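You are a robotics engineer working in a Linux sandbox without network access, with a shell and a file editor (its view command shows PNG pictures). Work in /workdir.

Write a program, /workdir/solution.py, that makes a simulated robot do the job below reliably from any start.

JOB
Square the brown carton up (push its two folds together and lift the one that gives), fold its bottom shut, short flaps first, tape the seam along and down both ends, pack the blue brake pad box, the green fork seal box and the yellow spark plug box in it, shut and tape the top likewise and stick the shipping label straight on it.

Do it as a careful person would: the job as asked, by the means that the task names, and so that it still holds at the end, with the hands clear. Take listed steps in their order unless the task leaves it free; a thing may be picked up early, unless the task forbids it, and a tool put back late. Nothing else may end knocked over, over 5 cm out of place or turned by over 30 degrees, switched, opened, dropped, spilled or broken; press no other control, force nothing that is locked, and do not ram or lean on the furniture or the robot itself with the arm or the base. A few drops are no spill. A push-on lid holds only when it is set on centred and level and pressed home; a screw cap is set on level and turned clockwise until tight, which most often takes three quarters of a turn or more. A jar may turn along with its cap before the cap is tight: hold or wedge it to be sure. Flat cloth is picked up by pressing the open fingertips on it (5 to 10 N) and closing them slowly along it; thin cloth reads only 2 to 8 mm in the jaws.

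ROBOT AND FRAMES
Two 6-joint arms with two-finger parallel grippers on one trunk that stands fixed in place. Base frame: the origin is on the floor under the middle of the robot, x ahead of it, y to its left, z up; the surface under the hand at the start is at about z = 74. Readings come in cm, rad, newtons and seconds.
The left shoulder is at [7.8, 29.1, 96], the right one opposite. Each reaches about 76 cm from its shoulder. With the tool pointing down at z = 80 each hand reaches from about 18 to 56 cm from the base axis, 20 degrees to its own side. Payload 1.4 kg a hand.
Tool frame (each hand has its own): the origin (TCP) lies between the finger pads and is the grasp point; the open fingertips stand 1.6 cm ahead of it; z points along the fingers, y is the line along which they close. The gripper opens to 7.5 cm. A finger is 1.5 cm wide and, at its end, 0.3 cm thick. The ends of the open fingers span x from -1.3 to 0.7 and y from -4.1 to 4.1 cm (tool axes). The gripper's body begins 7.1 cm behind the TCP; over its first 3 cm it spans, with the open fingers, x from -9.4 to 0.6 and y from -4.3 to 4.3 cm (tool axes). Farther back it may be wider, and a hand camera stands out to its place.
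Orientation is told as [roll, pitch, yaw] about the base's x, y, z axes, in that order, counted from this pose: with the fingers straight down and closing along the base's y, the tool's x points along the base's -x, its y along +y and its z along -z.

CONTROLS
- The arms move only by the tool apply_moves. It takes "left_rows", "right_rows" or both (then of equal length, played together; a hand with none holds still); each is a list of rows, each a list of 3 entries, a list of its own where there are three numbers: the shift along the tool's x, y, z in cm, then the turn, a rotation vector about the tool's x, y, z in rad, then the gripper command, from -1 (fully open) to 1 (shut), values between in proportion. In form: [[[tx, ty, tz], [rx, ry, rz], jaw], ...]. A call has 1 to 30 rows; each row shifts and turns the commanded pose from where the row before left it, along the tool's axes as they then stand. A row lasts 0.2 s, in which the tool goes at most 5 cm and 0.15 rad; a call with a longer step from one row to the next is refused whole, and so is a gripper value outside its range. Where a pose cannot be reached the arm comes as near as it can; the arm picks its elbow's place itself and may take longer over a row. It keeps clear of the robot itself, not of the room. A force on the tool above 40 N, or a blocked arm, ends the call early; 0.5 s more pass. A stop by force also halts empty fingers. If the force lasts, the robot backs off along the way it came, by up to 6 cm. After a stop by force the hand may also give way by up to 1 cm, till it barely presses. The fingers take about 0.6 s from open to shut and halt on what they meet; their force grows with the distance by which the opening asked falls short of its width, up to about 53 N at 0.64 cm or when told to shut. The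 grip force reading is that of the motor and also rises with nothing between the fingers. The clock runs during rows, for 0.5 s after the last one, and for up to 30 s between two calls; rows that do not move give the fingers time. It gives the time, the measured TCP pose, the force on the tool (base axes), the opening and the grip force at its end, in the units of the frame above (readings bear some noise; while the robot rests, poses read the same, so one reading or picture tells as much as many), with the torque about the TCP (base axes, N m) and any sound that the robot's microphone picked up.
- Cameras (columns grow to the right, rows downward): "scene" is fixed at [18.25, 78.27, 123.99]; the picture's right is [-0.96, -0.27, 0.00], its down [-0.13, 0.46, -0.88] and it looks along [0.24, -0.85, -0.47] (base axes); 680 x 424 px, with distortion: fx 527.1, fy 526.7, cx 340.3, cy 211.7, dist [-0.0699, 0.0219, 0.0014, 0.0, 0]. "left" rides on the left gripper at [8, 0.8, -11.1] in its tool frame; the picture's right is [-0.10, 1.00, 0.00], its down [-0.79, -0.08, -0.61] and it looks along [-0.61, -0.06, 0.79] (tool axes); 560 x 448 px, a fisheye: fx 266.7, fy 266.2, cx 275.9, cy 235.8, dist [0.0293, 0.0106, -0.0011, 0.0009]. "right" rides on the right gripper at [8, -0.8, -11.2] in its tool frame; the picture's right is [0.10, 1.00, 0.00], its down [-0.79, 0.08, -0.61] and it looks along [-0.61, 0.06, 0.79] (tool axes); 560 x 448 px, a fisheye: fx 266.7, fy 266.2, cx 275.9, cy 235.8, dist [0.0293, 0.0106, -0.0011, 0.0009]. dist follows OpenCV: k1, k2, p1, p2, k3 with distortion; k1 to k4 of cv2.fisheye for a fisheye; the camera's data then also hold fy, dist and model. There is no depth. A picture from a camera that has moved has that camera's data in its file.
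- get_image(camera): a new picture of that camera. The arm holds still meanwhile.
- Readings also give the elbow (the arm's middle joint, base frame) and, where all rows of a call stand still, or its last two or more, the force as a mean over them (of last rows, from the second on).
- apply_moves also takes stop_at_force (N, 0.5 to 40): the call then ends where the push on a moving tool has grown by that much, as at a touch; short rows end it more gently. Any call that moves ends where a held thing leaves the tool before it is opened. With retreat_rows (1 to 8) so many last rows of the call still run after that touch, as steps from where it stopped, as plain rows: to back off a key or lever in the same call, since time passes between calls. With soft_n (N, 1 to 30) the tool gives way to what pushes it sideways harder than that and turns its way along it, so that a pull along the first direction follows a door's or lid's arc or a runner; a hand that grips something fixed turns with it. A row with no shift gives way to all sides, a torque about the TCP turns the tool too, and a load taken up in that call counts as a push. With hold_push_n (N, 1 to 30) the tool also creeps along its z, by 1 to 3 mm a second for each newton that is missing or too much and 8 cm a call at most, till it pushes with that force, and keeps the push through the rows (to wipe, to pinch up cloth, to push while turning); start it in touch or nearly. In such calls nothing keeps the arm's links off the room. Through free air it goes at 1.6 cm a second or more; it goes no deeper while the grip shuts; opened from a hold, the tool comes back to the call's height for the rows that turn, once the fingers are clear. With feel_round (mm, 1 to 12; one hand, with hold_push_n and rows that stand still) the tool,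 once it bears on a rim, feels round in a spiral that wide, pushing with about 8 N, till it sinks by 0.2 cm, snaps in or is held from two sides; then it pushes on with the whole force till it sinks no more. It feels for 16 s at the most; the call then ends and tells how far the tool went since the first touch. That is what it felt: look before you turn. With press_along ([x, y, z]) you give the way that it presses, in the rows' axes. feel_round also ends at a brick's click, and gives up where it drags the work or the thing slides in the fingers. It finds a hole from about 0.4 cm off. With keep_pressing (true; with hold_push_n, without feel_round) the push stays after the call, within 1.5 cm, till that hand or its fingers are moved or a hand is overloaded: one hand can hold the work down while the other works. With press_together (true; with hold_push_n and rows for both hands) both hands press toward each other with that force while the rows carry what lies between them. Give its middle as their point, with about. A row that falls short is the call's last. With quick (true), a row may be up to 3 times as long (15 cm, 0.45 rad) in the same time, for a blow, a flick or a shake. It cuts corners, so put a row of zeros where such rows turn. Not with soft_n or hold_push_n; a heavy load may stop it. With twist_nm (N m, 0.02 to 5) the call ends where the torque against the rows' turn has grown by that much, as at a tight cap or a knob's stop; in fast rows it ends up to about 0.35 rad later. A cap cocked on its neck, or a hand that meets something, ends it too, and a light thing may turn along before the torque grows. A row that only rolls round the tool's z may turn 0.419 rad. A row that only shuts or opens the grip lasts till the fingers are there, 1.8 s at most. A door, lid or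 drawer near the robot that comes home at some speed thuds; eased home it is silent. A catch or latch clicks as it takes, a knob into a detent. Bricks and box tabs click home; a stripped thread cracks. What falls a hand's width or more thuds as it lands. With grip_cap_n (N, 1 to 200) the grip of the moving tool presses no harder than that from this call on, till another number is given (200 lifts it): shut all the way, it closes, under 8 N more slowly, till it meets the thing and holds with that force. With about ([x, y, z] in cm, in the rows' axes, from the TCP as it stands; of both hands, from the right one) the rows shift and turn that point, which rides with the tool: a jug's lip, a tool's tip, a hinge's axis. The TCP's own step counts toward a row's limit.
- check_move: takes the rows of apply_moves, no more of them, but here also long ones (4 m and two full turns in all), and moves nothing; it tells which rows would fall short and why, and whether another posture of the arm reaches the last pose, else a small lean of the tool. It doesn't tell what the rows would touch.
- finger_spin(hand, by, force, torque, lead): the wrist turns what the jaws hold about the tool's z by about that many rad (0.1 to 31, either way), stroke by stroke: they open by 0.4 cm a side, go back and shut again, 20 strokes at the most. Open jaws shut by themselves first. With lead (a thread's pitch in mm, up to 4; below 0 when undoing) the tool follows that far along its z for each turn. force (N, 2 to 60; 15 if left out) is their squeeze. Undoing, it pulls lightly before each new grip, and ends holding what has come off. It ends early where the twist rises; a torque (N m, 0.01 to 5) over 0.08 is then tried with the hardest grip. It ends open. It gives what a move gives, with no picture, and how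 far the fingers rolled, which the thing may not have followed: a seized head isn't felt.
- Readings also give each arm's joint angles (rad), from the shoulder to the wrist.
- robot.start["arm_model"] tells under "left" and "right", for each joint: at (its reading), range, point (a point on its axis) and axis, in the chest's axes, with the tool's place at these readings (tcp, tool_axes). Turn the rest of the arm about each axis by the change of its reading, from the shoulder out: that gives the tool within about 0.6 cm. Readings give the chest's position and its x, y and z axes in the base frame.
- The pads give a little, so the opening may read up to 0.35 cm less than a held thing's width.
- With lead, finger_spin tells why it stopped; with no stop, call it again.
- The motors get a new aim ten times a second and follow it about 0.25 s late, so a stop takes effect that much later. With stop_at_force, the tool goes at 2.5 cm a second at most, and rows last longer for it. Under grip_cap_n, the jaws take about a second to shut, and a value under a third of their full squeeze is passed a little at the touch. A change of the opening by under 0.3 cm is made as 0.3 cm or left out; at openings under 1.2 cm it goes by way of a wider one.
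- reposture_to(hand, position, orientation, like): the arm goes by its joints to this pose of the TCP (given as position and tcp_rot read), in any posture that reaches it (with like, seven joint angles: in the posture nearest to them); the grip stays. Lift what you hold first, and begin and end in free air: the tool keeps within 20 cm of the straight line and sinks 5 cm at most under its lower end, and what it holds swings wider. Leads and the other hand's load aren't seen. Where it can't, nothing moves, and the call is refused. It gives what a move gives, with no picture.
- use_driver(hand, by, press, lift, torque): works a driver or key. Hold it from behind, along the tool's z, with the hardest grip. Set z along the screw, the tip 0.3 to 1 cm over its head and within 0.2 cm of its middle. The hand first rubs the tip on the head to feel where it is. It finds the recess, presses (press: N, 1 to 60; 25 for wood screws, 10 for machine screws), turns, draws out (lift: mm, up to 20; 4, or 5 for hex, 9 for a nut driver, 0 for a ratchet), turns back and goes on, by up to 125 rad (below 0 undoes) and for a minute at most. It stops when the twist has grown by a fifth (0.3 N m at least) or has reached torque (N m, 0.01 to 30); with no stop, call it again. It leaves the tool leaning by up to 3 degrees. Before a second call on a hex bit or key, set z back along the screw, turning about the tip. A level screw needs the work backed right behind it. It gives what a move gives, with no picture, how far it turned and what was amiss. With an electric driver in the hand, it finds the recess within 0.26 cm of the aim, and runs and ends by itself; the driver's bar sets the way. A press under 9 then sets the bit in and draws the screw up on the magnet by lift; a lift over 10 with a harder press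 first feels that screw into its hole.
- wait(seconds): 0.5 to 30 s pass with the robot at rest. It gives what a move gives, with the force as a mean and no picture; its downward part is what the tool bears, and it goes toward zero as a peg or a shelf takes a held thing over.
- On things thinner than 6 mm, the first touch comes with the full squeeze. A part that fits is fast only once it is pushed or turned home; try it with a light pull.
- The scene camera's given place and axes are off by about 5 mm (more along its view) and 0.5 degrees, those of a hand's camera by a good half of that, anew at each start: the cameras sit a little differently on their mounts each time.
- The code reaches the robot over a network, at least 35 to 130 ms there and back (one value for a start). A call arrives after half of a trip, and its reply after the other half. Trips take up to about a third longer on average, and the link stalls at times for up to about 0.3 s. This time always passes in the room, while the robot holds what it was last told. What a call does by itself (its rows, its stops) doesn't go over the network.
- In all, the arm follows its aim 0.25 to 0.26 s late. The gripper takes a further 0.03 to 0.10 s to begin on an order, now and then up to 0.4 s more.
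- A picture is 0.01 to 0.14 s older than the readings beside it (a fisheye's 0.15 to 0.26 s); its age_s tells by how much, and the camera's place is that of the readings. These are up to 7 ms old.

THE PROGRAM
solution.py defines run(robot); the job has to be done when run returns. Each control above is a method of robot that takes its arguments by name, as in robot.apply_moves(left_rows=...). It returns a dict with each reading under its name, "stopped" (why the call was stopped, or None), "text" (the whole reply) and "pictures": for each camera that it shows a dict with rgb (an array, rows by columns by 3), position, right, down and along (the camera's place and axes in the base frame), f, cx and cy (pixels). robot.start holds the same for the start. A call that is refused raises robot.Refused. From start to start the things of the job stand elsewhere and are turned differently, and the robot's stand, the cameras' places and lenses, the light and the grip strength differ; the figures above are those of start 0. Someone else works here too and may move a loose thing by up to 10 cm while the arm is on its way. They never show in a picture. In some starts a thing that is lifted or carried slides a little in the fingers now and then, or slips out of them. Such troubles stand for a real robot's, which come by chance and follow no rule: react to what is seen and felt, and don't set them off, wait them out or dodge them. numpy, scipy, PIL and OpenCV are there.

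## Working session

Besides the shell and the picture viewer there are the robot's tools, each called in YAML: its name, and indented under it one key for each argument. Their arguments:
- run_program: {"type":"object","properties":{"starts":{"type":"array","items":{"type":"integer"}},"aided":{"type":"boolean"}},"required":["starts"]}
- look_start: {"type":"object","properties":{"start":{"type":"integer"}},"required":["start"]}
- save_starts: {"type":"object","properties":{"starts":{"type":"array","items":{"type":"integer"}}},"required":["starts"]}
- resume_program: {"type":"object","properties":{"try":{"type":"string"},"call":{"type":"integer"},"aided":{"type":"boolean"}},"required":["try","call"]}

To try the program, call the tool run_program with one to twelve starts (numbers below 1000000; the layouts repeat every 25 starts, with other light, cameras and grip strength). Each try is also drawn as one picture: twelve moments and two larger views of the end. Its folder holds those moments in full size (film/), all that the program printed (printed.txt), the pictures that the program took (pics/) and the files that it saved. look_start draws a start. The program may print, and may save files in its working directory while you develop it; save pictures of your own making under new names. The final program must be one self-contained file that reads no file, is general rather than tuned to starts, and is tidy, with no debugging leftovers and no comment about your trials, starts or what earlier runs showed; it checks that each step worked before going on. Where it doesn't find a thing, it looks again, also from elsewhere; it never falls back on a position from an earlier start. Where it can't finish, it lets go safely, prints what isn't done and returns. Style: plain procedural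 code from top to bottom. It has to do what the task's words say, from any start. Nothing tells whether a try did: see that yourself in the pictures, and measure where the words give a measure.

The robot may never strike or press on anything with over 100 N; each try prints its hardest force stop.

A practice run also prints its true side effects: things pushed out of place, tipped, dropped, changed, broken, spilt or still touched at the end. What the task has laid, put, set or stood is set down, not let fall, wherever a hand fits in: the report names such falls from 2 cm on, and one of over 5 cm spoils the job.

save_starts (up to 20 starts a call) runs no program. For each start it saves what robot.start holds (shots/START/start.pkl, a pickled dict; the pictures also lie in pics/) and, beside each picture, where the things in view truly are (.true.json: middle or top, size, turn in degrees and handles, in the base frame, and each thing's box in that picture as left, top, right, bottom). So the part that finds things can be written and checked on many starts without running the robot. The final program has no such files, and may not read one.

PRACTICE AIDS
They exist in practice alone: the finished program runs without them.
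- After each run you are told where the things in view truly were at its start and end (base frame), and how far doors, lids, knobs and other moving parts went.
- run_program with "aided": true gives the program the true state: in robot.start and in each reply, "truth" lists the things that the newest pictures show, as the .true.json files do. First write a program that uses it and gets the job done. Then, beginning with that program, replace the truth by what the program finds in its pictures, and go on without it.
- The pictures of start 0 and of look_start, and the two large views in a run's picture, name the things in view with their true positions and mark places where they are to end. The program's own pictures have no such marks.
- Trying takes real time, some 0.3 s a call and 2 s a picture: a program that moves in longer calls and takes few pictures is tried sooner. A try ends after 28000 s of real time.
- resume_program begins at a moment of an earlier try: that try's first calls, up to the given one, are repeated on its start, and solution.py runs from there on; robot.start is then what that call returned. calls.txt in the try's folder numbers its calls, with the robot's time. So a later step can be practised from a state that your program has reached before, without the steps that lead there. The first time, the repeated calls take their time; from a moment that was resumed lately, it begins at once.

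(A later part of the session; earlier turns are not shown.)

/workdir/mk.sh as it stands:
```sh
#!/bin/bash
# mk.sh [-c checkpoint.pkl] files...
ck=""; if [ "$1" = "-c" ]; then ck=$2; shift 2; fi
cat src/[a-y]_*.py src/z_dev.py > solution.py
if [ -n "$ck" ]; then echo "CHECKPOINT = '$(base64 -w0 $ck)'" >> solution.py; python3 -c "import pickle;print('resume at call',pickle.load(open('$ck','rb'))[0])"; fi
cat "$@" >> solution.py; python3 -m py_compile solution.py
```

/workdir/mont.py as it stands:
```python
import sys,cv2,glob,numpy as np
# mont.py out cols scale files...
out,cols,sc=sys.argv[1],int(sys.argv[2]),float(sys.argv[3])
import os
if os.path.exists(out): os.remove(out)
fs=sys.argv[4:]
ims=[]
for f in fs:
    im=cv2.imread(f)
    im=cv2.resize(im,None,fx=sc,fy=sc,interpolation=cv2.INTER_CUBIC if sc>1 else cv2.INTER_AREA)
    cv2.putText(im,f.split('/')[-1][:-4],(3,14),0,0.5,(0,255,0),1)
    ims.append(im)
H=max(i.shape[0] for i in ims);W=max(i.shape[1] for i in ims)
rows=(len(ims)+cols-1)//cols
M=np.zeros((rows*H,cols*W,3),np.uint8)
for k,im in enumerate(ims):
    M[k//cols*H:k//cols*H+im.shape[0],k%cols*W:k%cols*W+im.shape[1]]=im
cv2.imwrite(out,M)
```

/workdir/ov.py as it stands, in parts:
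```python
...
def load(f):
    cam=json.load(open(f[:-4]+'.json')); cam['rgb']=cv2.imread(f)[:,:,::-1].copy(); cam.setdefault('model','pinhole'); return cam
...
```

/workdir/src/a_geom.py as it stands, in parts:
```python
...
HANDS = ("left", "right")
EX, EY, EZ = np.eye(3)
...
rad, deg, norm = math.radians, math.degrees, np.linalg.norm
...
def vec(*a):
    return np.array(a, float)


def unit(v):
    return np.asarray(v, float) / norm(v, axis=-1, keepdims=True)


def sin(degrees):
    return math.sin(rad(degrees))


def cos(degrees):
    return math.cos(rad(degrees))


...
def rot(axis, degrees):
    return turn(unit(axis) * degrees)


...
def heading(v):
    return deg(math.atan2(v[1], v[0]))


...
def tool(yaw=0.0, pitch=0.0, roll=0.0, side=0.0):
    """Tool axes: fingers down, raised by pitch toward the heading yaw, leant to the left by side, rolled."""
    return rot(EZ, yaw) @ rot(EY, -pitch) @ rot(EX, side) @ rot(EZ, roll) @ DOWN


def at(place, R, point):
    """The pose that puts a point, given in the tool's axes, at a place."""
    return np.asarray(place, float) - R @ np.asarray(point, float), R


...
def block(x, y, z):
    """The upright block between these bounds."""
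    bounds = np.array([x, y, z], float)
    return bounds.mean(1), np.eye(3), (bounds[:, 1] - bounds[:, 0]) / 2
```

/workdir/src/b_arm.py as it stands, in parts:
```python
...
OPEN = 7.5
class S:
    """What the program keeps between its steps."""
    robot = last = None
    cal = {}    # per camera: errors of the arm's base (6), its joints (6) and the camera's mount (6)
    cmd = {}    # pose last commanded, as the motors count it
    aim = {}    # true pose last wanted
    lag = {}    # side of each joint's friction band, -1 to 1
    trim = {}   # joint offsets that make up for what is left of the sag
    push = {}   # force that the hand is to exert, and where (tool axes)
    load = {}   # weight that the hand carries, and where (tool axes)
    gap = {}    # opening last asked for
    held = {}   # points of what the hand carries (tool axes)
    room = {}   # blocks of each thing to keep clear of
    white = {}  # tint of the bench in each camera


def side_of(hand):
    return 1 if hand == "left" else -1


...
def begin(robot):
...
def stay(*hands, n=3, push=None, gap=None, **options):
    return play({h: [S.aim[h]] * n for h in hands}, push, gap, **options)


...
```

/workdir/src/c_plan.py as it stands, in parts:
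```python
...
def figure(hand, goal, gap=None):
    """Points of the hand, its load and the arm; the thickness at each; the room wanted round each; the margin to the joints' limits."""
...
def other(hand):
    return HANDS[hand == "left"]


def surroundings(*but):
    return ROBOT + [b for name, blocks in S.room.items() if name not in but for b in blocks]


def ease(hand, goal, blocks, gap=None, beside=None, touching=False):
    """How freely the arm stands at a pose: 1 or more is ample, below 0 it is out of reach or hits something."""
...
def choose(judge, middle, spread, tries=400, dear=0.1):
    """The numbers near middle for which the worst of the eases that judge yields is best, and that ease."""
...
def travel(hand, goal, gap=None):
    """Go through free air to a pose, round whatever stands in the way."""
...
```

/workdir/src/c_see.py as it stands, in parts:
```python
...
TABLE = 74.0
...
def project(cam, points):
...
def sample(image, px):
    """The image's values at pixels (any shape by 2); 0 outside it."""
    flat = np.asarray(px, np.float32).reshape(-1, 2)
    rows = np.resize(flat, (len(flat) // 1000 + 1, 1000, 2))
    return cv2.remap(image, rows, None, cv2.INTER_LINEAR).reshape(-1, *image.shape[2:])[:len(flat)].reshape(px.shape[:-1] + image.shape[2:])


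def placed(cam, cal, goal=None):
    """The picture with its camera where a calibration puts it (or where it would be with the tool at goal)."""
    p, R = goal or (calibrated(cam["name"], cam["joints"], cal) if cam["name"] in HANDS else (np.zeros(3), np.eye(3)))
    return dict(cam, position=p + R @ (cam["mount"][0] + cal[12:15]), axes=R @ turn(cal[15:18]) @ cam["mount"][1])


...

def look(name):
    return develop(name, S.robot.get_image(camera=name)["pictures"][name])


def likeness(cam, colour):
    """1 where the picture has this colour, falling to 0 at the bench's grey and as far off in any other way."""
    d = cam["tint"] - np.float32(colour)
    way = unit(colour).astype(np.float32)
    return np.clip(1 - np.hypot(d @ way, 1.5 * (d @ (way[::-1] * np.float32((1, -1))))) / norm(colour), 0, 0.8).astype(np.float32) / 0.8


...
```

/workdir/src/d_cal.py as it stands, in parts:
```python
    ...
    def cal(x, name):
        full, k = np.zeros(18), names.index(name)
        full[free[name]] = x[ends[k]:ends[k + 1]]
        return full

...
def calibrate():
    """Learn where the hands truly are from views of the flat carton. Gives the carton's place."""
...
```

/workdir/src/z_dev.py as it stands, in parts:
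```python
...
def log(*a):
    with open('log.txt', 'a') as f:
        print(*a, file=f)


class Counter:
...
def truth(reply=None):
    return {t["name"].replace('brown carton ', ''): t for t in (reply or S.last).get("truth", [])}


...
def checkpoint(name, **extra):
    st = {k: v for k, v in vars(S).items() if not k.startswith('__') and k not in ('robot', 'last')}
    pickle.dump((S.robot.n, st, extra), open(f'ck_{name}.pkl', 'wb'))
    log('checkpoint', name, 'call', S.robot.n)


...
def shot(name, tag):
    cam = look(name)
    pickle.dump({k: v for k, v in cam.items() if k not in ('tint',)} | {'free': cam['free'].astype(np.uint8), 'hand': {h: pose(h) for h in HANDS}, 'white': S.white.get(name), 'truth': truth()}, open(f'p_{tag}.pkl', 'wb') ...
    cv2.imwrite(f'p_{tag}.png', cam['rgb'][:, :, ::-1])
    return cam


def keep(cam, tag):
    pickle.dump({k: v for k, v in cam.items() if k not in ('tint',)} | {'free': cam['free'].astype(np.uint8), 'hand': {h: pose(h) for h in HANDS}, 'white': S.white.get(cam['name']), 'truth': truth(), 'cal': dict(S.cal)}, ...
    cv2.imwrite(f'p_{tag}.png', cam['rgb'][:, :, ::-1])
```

```bash
cd /workdir; python3 - <<'E'
s=open('src/b_arm.py').read()
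s=s.replace('''    white = {}  # tint of the bench in each camera
''','''    white = {}  # tint of the bench in each camera
    eye = {}    # a picture by each hand's camera, for planning where to look from
''')
open('src/b_arm.py','w').write(s)
s=open('src/c_see.py').read()
s=s.replace('''def likeness(cam, colour):''','''def vantage(hand, points, turned=0.0, pitch=25.0, far=30.0):
    """A free pose from which the hand's camera sees all the points, looking outward from its shoulder or turned from that."""
    eye, middle = S.eye[hand], np.mean(points, axis=0)
    blocks, beside = surroundings(), figure(other(hand), S.aim[other(hand)])

    def pose_at(x):
        R = tool(*x[:3])
        return at(middle, R, eye["mount"][0] + x[3] * unit(vec(x[4], x[5], 1)))

    def judge(x):
        cam = placed(eye, S.cal[hand], pose_at(x))
        yield np.min(sample(eye["room"], project(cam, points))) / 15 - 0.2
        yield ease(hand, pose_at(x), blocks, OPEN, beside) / 1.4

    return pose_at(choose(judge, (heading(middle - (6, 30 * side_of(hand), 0)) + turned, pitch, 0, far, 0, 0), (20, 15, 35, 6, 0.25, 0.25), 300, 0.3)[0])


def watch(hand, points, *how):
    """Go to a vantage and take a picture."""
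    travel(hand, vantage(hand, points, *how), OPEN)
    stay(hand, n=1)
    return look(hand)


def likeness(cam, colour):''')
s=s.replace('''def look(name):''','''def learn_eye(cam):
    """Note how far inside the part of the picture that the hand leaves free each pixel lies."""
    inside = np.pad(cam["free"], 1).astype(np.uint8)
    room = cv2.distanceTransform(inside, cv2.DIST_L2, 3) - cv2.distanceTransform(1 - inside, cv2.DIST_L2, 3)
    S.eye[cam["name"]] = {k: v for k, v in cam.items() if k not in ("rgb", "tint", "free")} | {"room": room[1:-1, 1:-1]}


def look(name):''')
open('src/c_see.py','w').write(s)
E
cat > dev/e32.py <<'E'

def run(robot):
    begin(Counter(robot))
    flat = calibrate()
    for n in S.cal:
        cam = shot(n, 'park_' + n)
        if n in HANDS: learn_eye(cam)
    checkpoint('cal', flat=flat)
    x, y = flat[:2]
    S.room['table'] = [block((x - 20, 120), (-120, 70), (60, TABLE + 8))]
    S.room['card'] = [block((x + 23, 100), (y - 35, y + 25), (74, 98))]
    zone = lambda x, y, dx, dy: np.array([(x + a * dx, y + b * dy, TABLE + 2) for a in (-1, 1) for b in (-1, 1)])
    keep(watch('right', zone(x + 5, y - 40, 18, 12)), 'a_right'); log(S.aim['right'][0])
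    keep(watch('right', zone(x + 5, y - 40, 18, 12), 30, 35), 'b_right'); log(S.aim['right'][0])
    keep(watch('left', zone(x - 6, y + 30, 12, 14)), 'a_left'); log(S.aim['left'][0])
    keep(watch('left', zone(x + 12, y + 24, 8, 10) + 5 * EZ, 0, 35, 25), 'b_left'); log(S.aim['left'][0])
    log(flat, truth().get('brown carton', {}).get('centre'))
E
./mk.sh dev/e32.py; time python3 dry.py 6 14 18 24; cat /tmp/dry/log.txt
```

```text
6 dry ok 9 calls 17 s
14 dry ok 9 calls 18 s
18 dry ok 9 calls 16 s
24 dry ok 9 calls 18 s
checkpoint cal call 4
[ 30.88 -74.01  98.49]
[ 27.45 -77.01  89.12]
[33.65 37.47 88.26]
[58.08 29.1  90.87]
[ 43. -12.   0.] [43.0, -12.0, 74.2]
real	0m2.108s
user	0m2.132s
sys	0m0.168s
```

run_program:
  starts: [106,114,118,124]
  aided: true

```text
start 106: the program ran to its end; ended at 132 s after 80 calls; force stops 0; side effects: none; picture: runs/066_start106/film.png
truly, at the start (base frame, cm): brown carton middle [53.0, -27.0, 74.2], turned -90.0 degrees; blue brake pad box middle [49.1, 8.9, 75.8], turned -16.0 degrees; brown carton inside top [48.5, -27.0, 81.8], turned -90.0 degrees; green fork seal box middle [44.8, -5.4, 75.7], turned -17.0 degrees; yellow spark plug box middle [47.4, 1.6, 75.7], turned -14.0 degrees; shipping label middle [63.3, -4.3, 81.5], turned -91.0 degrees; brown carton front bottom flap middle [44.1, -27.0, 74.2], turned to 0.0 degrees (shut 90.0, open 0.0); brown carton left bottom flap middle [44.5, -23.5, 74.8], turned to 0.0 degrees (shut 90.0, open 0.0); brown carton back bottom flap middle [44.1, -42.0, 75.1], turned to 0.0 degrees (shut 90.0, open 0.0); brown carton right bottom flap middle [44.5, -45.5, 74.4], turned to -0.0 degrees (shut 90.0, open 0.0); brown carton left wall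 middle [53.0, -23.5, 74.8], turned to 2.0 degrees (shut 90.0, open 0.0); brown carton back wall middle [53.0, -42.0, 75.1], turned to 178.0 degrees (shut 90.0, open 0.0); brown carton right wall middle [53.0, -45.5, 74.4], turned to 2.0 degrees (shut 90.0, open 0.0); brown carton left top flap middle [61.5, -23.5, 74.8], turned to 0.0 degrees (shut 90.0, open 0.0); brown carton front top flap middle [61.9, -27.0, 74.2], turned to 0.0 degrees (shut 90.0, open 0.0); brown carton back top flap middle [61.9, -42.0, 75.1], turned to 0.0 degrees (shut 90.0, open 0.0)
truly, at the end (base frame, cm): brown carton middle [53.0, -27.0, 74.2], turned -90.0 degrees; blue brake pad box middle [49.1, 8.9, 75.8], turned -16.0 degrees; brown carton inside top [48.5, -27.0, 81.8], turned -90.0 degrees; green fork seal box middle [44.8, -5.4, 75.7], turned -17.0 degrees; yellow spark plug box middle [47.4, 1.6, 75.7], turned -14.0 degrees; shipping label middle [63.3, -4.3, 81.5], turned -91.0 degrees; label feeder middle [65.9, -4.4, 77.7], turned -91.0 degrees; orange spares tray middle [47.0, 1.7, 74.7], turned -106.0 degrees; red tape gun middle [53.0, -63.4, 76.9], turned 0.0 degrees; brown carton right bottom flap middle [44.5, -45.5, 74.4], turned to -0.0 degrees (shut 90.0, open 0.0); brown carton back bottom flap middle [44.1, -42.0, 75.1], turned to 0.0 degrees (shut 90.0, open 0.0); brown carton right wall middle [53.0, -45.5, 74.4], turned to 2.0 degrees (shut 90.0, open 0.0); brown carton back wall middle [53.0, -42.0, 75.1], turned to 178.0 degrees (shut 90.0, open 0.0); brown carton left wall middle [53.0, -23.5, 74.8], turned to 2.0 degrees (shut 90.0, open 0.0); brown carton left top flap middle [61.5, -23.5, 74.8], turned to 0.0 degrees (shut 90.0, open 0.0); brown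 carton left bottom flap middle [44.5, -23.5, 74.8], turned to 0.0 degrees (shut 90.0, open 0.0)
truly, parts that move: brown carton front bottom flap turns from 90 (shut) to 0 (open) degrees: 0 at the start, 0 to 0 on the way, 0 at the end; brown carton left bottom flap turns from 90 (shut) to 0 (open) degrees: 0 at the start, 0 to 0 on the way, 0 at the end; brown carton back bottom flap turns from 90 (shut) to 0 (open) degrees: 0 at the start, 0 to 0 on the way, 0 at the end; brown carton right bottom flap turns from 90 (shut) to 0 (open) degrees: -0 at the start, -0 to -0 on the way, -0 at the end; brown carton left wall turns from 90 (shut) to 0 (open) degrees: 2 at the start, 2 to 2 on the way, 2 at the end; brown carton back wall turns from 90 (shut) to 0 (open) degrees: 178 at the start, 178 to 178 on the way, 178 at the end; brown carton right wall turns from 90 (shut) to 0 (open) degrees: 2 at the start, 2 to 2 on the way, 2 at the end; brown carton left top flap turns from 90 (shut) to 0 (open) degrees: 0 at the start, 0 to 0 on the way, 0 at the end

start 114: the program ran to its end; ended at 143 s after 80 calls; force stops 0; side effects: none; picture: runs/066_start114/film.png
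truly, at the start (base frame, cm): brown carton middle [52.3, -20.9, 74.2], turned -93.0 degrees; blue brake pad box middle [51.0, 21.0, 75.8], turned -7.0 degrees; brown carton inside top [47.9, -20.7, 81.8], turned -93.0 degrees; green fork seal box middle [48.8, 6.3, 75.7], turned -8.0 degrees; yellow spark plug box middle [50.4, 13.5, 75.7], turned -6.0 degrees; shipping label middle [65.0, 8.0, 81.5], turned -86.0 degrees; brown carton front bottom flap middle [43.4, -20.4, 74.2], turned to 0.0 degrees (shut 90.0, open 0.0); brown carton left bottom flap middle [44.0, -16.9, 74.8], turned to 0.0 degrees (shut 90.0, open 0.0); brown carton back bottom flap middle [42.6, -35.4, 75.1], turned to 0.0 degrees (shut 90.0, open 0.0); brown carton left wall middle [52.5, -17.4, 74.8], turned to 2.0 degrees (shut 90.0, open 0.0); brown carton back wall middle [51.5, -35.9, 75.1], turned to 178.0 degrees (shut 90.0, open 0.0); brown carton left top flap middle [61.0, -17.8, 74.8], turned to 0.0 degrees (shut 90.0, open 0.0); brown carton front top flap middle [61.2, -21.4, 74.2], turned to 0.0 degrees (shut 90.0, open 0.0); brown carton back top flap middle [60.4, -36.3, 75.1], turned to 0.0 degrees (shut 90.0, open 0.0); orange spares tray middle [50.0, 13.6, 74.7], turned -97.0 degrees
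truly, at the end (base frame, cm): brown carton middle [52.3, -20.9, 74.2], turned -93.0 degrees; blue brake pad box middle [51.0, 21.0, 75.8], turned -7.0 degrees; brown carton inside top [47.9, -20.7, 81.8], turned -93.0 degrees; green fork seal box middle [48.8, 6.3, 75.7], turned -8.0 degrees; yellow spark plug box middle [50.4, 13.5, 75.7], turned -6.0 degrees; shipping label middle [65.0, 8.0, 81.5], turned -86.0 degrees; label feeder middle [67.6, 8.2, 77.7], turned -86.0 degrees; orange spares tray middle [50.0, 13.6, 74.7], turned -97.0 degrees; red tape gun middle [53.6, -57.8, 76.9], turned -15.0 degrees; brown carton right bottom flap middle [42.8, -38.9, 74.4], turned to -0.0 degrees (shut 90.0, open 0.0); brown carton right wall middle [51.3, -39.4, 74.4], turned to 2.0 degrees (shut 90.0, open 0.0); brown carton back bottom flap middle [42.6, -35.4, 75.1], turned to 0.0 degrees (shut 90.0, open 0.0); brown carton left top flap middle [61.0, -17.8, 74.8], turned to 0.0 degrees (shut 90.0, open 0.0); brown carton left wall middle [52.5, -17.4, 74.8], turned to 2.0 degrees (shut 90.0, open 0.0); brown carton back wall middle [51.5, -35.9, 75.1], turned to 178.0 degrees (shut 90.0, open 0.0); brown carton left bottom flap middle [44.0, -16.9, 74.8], turned to 0.0 degrees (shut 90.0, open 0.0)
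truly, parts that move: brown carton front bottom flap turns from 90 (shut) to 0 (open) degrees: 0 at the start, 0 to 0 on the way, 0 at the end; brown carton left bottom flap turns from 90 (shut) to 0 (open) degrees: 0 at the start, 0 to 0 on the way, 0 at the end; brown carton back bottom flap turns from 90 (shut) to 0 (open) degrees: 0 at the start, 0 to 0 on the way, 0 at the end; brown carton left wall turns from 90 (shut) to 0 (open) degrees: 2 at the start, 2 to 2 on the way, 2 at the end; brown carton back wall turns from 90 (shut) to 0 (open) degrees: 178 at the start, 178 to 178 on the way, 178 at the end; brown carton left top flap turns from 90 (shut) to 0 (open) degrees: 0 at the start, 0 to 0 on the way, 0 at the end; brown carton front top flap turns from 90 (shut) to 0 (open) degrees: 0 at the start, 0 to 0 on the way, 0 at the end; brown carton back top flap turns from 90 (shut) to 0 (open) degrees: 0 at the start, 0 to 0 on the way, 0 at the end

start 118: the program ran to its end; ended at 147 s after 80 calls; force stops 0; side effects: none; picture: runs/066_start118/film.png
truly, at the start (base frame, cm): brown carton middle [48.0, -7.0, 74.2], turned -90.0 degrees; blue brake pad box middle [40.9, 29.8, 75.8], turned 0.0 degrees; brown carton inside top [43.5, -7.0, 81.8], turned -90.0 degrees; green fork seal box middle [40.6, 14.9, 75.7], turned -1.0 degrees; yellow spark plug box middle [41.3, 22.3, 75.7], turned 1.0 degrees; shipping label middle [58.4, 14.0, 81.5], turned -103.0 degrees; brown carton front bottom flap middle [39.1, -7.0, 74.2], turned to 0.0 degrees (shut 90.0, open 0.0); brown carton left bottom flap middle [39.5, -3.5, 74.8], turned to 0.0 degrees (shut 90.0, open 0.0); brown carton back bottom flap middle [39.1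, -22.0, 75.1], turned to 0.0 degrees (shut 90.0, open 0.0); brown carton left wall middle [48.0, -3.5, 74.8], turned to 2.0 degrees (shut 90.0, open 0.0); brown carton back wall middle [48.0, -22.0, 75.1], turned to 178.0 degrees (shut 90.0, open 0.0); orange spares tray middle [40.9, 22.3, 74.7], turned -90.0 degrees; brown carton left top flap middle [56.5, -3.5, 74.8], turned to 0.0 degrees (shut 90.0, open 0.0); brown carton front top flap middle [56.9, -7.0, 74.2], turned to 0.0 degrees (shut 90.0, open 0.0); brown carton back top flap middle [56.9, -22.0, 75.1], turned to 0.0 degrees (shut 90.0, open 0.0); label feeder middle [60.9, 13.5, 77.7], turned -103.0 degrees
truly, at the end (base frame, cm): brown carton middle [48.0, -7.0, 74.2], turned -90.0 degrees; blue brake pad box middle [40.9, 29.8, 75.8], turned 0.0 degrees; brown carton inside top [43.5, -7.0, 81.8], turned -90.0 degrees; green fork seal box middle [40.6, 14.9, 75.7], turned -1.0 degrees; yellow spark plug box middle [41.3, 22.3, 75.7], turned 1.0 degrees; shipping label middle [58.4, 14.0, 81.5], turned -103.0 degrees; label feeder middle [60.9, 13.5, 77.7], turned -103.0 degrees; red tape gun middle [53.5, -50.0, 76.9], turned -16.0 degrees; orange spares tray middle [40.9, 22.3, 74.7], turned -90.0 degrees; brown carton right bottom flap middle [39.5, -25.5, 74.4], turned to -0.0 degrees (shut 90.0, open 0.0); brown carton left top flap middle [56.5, -3.5, 74.8], turned to 0.0 degrees (shut 90.0, open 0.0); brown carton right wall middle [48.0, -25.5, 74.4], turned to 2.0 degrees (shut 90.0, open 0.0); brown carton back bottom flap middle [39.1, -22.0, 75.1], turned to 0.0 degrees (shut 90.0, open 0.0); brown carton left wall middle [48.0, -3.5, 74.8], turned to 2.0 degrees (shut 90.0, open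 0.0); brown carton back wall middle [48.0, -22.0, 75.1], turned to 178.0 degrees (shut 90.0, open 0.0); brown carton front top flap middle [56.9, -7.0, 74.2], turned to 0.0 degrees (shut 90.0, open 0.0)
truly, parts that move: brown carton front bottom flap turns from 90 (shut) to 0 (open) degrees: 0 at the start, 0 to 0 on the way, 0 at the end; brown carton left bottom flap turns from 90 (shut) to 0 (open) degrees: 0 at the start, 0 to 0 on the way, 0 at the end; brown carton back bottom flap turns from 90 (shut) to 0 (open) degrees: 0 at the start, 0 to 0 on the way, 0 at the end; brown carton left wall turns from 90 (shut) to 0 (open) degrees: 2 at the start, 2 to 2 on the way, 2 at the end; brown carton back wall turns from 90 (shut) to 0 (open) degrees: 178 at the start, 178 to 178 on the way, 178 at the end; brown carton left top flap turns from 90 (shut) to 0 (open) degrees: 0 at the start, 0 to 0 on the way, 0 at the end; brown carton front top flap turns from 90 (shut) to 0 (open) degrees: 0 at the start, 0 to 0 on the way, 0 at the end; brown carton back top flap turns from 90 (shut) to 0 (open) degrees: 0 at the start, 0 to 0 on the way, 0 at the end

start 124: the program ran to its end; ended at 140 s after 81 calls; force stops 0; side effects: none; picture: runs/066_start124/film.png
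truly, at the start (base frame, cm): brown carton middle [43.0, -12.0, 74.2], turned -90.0 degrees; blue brake pad box middle [34.2, 21.2, 75.8], turned 4.0 degrees; brown carton inside top [38.5, -12.0, 81.8], turned -90.0 degrees; green fork seal box middle [35.0, 6.3, 75.7], turned 3.0 degrees; yellow spark plug box middle [35.2, 13.7, 75.7], turned 6.0 degrees; shipping label middle [54.3, 16.4, 81.5], turned -62.0 degrees; brown carton left bottom flap middle [34.5, -8.5, 74.8], turned to 0.0 degrees (shut 90.0, open 0.0); brown carton front bottom flap middle [34.1, -12.0, 74.2], turned to 0.0 degrees (shut 90.0, open 0.0); brown carton left wall middle [43.0, -8.5, 74.8], turned to 2.0 degrees (shut 90.0, open 0.0); brown carton back bottom flap middle [34.1, -27.0, 75.1], turned to 0.0 degrees (shut 90.0, open 0.0); orange spares tray middle [34.8, 13.7, 74.7], turned -86.0 degrees; brown carton right bottom flap middle [34.5, -30.5, 74.4], turned to -0.0 degrees (shut 90.0, open 0.0); brown carton back wall middle [43.0, -27.0, 75.1], turned to 178.0 degrees (shut 90.0, open 0.0); brown carton left top flap middle [51.5, -8.5, 74.8], turned to 0.0 degrees (shut 90.0, open 0.0); brown carton right wall middle [43.0, -30.5, 74.4], turned to 2.0 degrees (shut 90.0, open 0.0); brown carton front top flap middle [51.9, -12.0, 74.2], turned to 0.0 degrees (shut 90.0, open 0.0)
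truly, at the end (base frame, cm): brown carton middle [43.0, -12.0, 74.2], turned -90.0 degrees; blue brake pad box middle [34.2, 21.2, 75.8], turned 4.0 degrees; brown carton inside top [38.5, -12.0, 81.8], turned -90.0 degrees; green fork seal box middle [35.0, 6.3, 75.7], turned 3.0 degrees; yellow spark plug box middle [35.2, 13.7, 75.7], turned 6.0 degrees; shipping label middle [54.3, 16.4, 81.5], turned -62.0 degrees; label feeder middle [56.6, 17.7, 77.7], turned -62.0 degrees; red tape gun middle [45.5, -50.9, 76.9], turned 3.0 degrees; orange spares tray middle [34.8, 13.7, 74.7], turned -86.0 degrees; brown carton right bottom flap middle [34.5, -30.5, 74.4], turned to -0.0 degrees (shut 90.0, open 0.0); brown carton back bottom flap middle [34.1, -27.0, 75.1], turned to 0.0 degrees (shut 90.0, open 0.0); brown carton right wall middle [43.0, -30.5, 74.4], turned to 2.0 degrees (shut 90.0, open 0.0); brown carton back wall middle [43.0, -27.0, 75.1], turned to 178.0 degrees (shut 90.0, open 0.0); brown carton left top flap middle [51.5, -8.5, 74.8], turned to 0.0 degrees (shut 90.0, open 0.0); brown carton left wall middle [43.0, -8.5, 74.8], turned to 2.0 degrees (shut 90.0, open 0.0); brown carton right top flap middle [51.5, -30.5, 74.4], turned to -0.0 degrees (shut 90.0, open 0.0)
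truly, parts that move: brown carton left bottom flap turns from 90 (shut) to 0 (open) degrees: 0 at the start, 0 to 0 on the way, 0 at the end; brown carton front bottom flap turns from 90 (shut) to 0 (open) degrees: 0 at the start, 0 to 0 on the way, 0 at the end; brown carton left wall turns from 90 (shut) to 0 (open) degrees: 2 at the start, 2 to 2 on the way, 2 at the end; brown carton back bottom flap turns from 90 (shut) to 0 (open) degrees: 0 at the start, 0 to 0 on the way, 0 at the end; brown carton right bottom flap turns from 90 (shut) to 0 (open) degrees: -0 at the start, -0 to -0 on the way, -0 at the end; brown carton back wall turns from 90 (shut) to 0 (open) degrees: 178 at the start, 178 to 178 on the way, 178 at the end; brown carton left top flap turns from 90 (shut) to 0 (open) degrees: 0 at the start, 0 to 0 on the way, 0 at the end; brown carton right wall turns from 90 (shut) to 0 (open) degrees: 2 at the start, 2 to 2 on the way, 2 at the end
```

```bash
cd /workdir/runs; python3 ../mont.py /tmp/m.png 4 0.75 066_start{106,114,118,124}/p_a_right.png 066_start{106,114,118,124}/p_b_right.png 066_start{106,114,118,124}/p_a_left.png 066_start{106,114,118,124}/p_b_left.png; tail -qn1 066*/log.txt
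```

```text
[ 53.01 -27.45  -0.66] [53.0, -27.0, 74.2]
[ 52.57 -20.68  -3.18] [52.3, -20.9, 74.2]
[48.09 -7.55 -0.  ] [48.0, -7.0, 74.2]
[ 43.2  -12.68  -0.05] [43.0, -12.0, 74.2]
```

View /tmp/m.png

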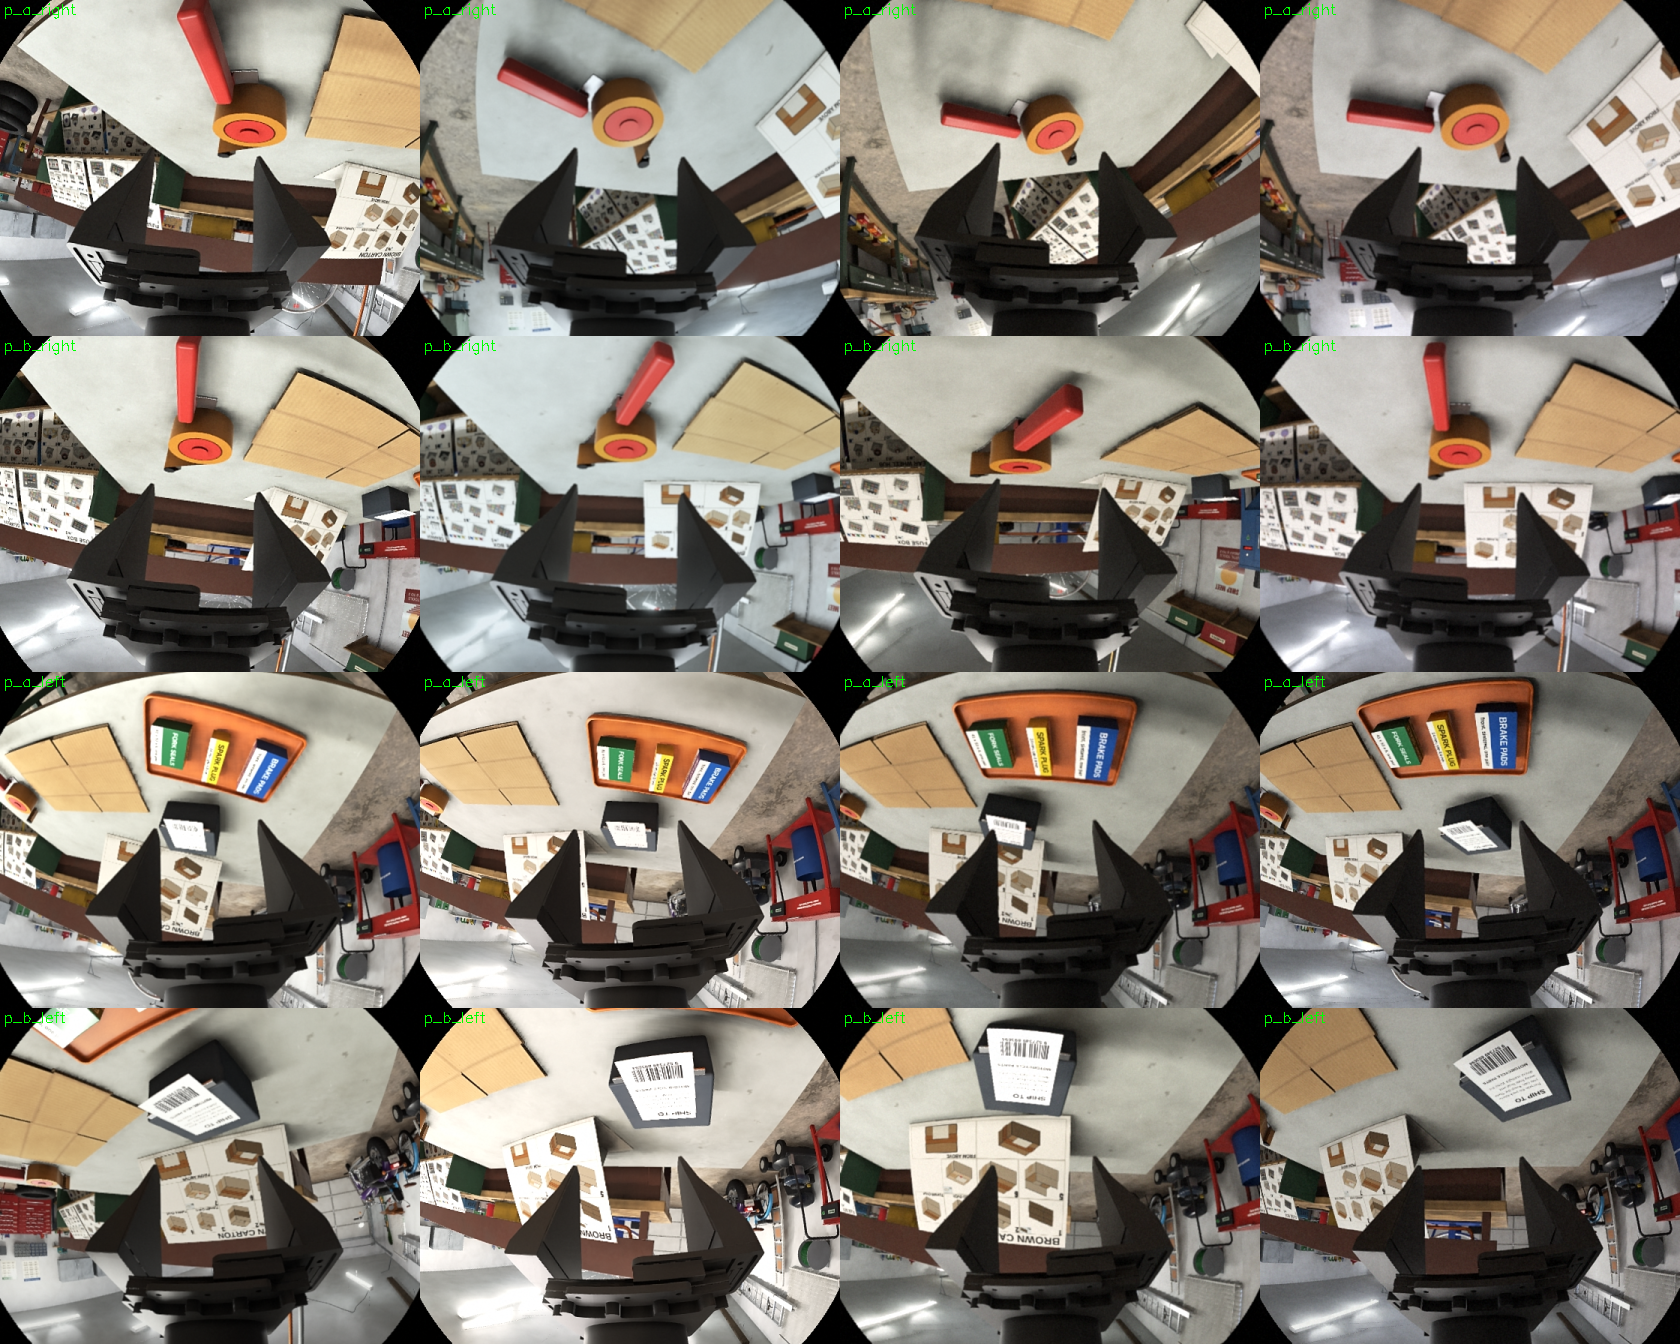

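```bash
cd /workdir; cat L.py | head -40; cat > col.py <<'E'
from L import *
import glob
for d in sorted(glob.glob('runs/066*')):
    out=[]
    for f,names in (('a_left',['blue brake pad box','green fork seal box','yellow spark plug box','orange spares tray']),('a_right',['red tape gun']),('b_right',['red tape gun'])):
        c=pickle.load(open(f'{d}/p_{f}.pkl','rb')); rgb=c['rgb'].astype(np.float32)
        tint=np.log((rgb[...,[0,2]]+10)/(rgb[...,[1]]+10))-c['white']
        for n in names:
            t=c['truth'][n]; G=rot(EZ,t['yaw']); 
            if 'gun' in n:
                o=vec(*t['centre'])-G@vec(-14.07,5.03,0)
                sets={'handle':o+np.array([(u,3.2,1.5) for u in np.linspace(-28,-18,20)])@G.T,'hub':o+np.array([(-10.4+2.8*cos(a),5.85+2.8*sin(a),2.5) for a in range(0,360,20)])@G.T,'roll':o+np.array([(-10.4+4.6*cos(a),5.85+4.6*sin(a),2.4) for a in range(0,360,20)])@G.T}
            else:
                s=t['size']; g=np.mgrid[-.45:.45:15j,-.45:.45:15j].reshape(2,-1).T
                sets={n[:6]:vec(*t['centre'])+np.c_[g*s[:2],np.full(len(g),s[2]/2)]@G.T}
            for k,P in sets.items():
                px=project(c,P); v=sample(tint,px); keep=norm(v,axis=1)>0.3
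                out.append(f'{k} {np.median(v[keep],0).round(2)}')
    print(d[-3:],*out)
print(c['truth']['red tape gun'])
E
python3 col.py
```

```text
import glob, json
for _f in sorted(glob.glob('/workdir/src/*.py')): exec(compile(open(_f).read(), _f, 'exec'))
def log(*a): print(*a)
106 blue b [-0.65  0.65] green  [-0.7  -0.38] yellow [ 0.04 -0.98] orange [ 0.51 -0.4 ] handle [ 0.98 -0.05] hub [ 1.05 -0.09] roll [ 0.35 -0.74] handle [ 1.   -0.07] hub [ 1.06 -0.09] roll [ 0.35 -0.74]
114 blue b [-0.61  0.59] green  [-0.81 -0.42] yellow [ 0.04 -0.91] orange [ 0.52 -0.51] handle [0.43 0.01] hub [ 0.69 -0.03] roll [ 0.28 -0.5 ] handle [ 0.88 -0.06] hub [ 0.95 -0.09] roll [ 0.3 -0.7]
118 blue b [-0.55  0.65] green  [-0.68 -0.41] yellow [ 0.13 -1.06] orange [ 0.56 -0.4 ] handle [0.64 0.  ] hub [ 0.85 -0.03] roll [ 0.33 -0.56] handle [ 1.   -0.06] hub [ 0.96 -0.13] roll [ 0.37 -0.56]
124 blue b [-0.58  0.63] green  [-0.69 -0.38] yellow [ 0.12 -1.  ] orange [ 0.52 -0.39] handle [0.54 0.01] hub [ 0.85 -0.02] roll [ 0.34 -0.58] handle [ 1.02 -0.06] hub [ 1.03 -0.09] roll [ 0.37 -0.68]
{'name': 'red tape gun', 'centre': [45.5, -50.9, 76.9], 'size': [30.7, 12.5, 5.8], 'yaw': 3.0, 'tilt': 0, 'foot_top_z': [74.0, 79.8], 'handles': [[36.2, -53.1, 76.9]]}
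```

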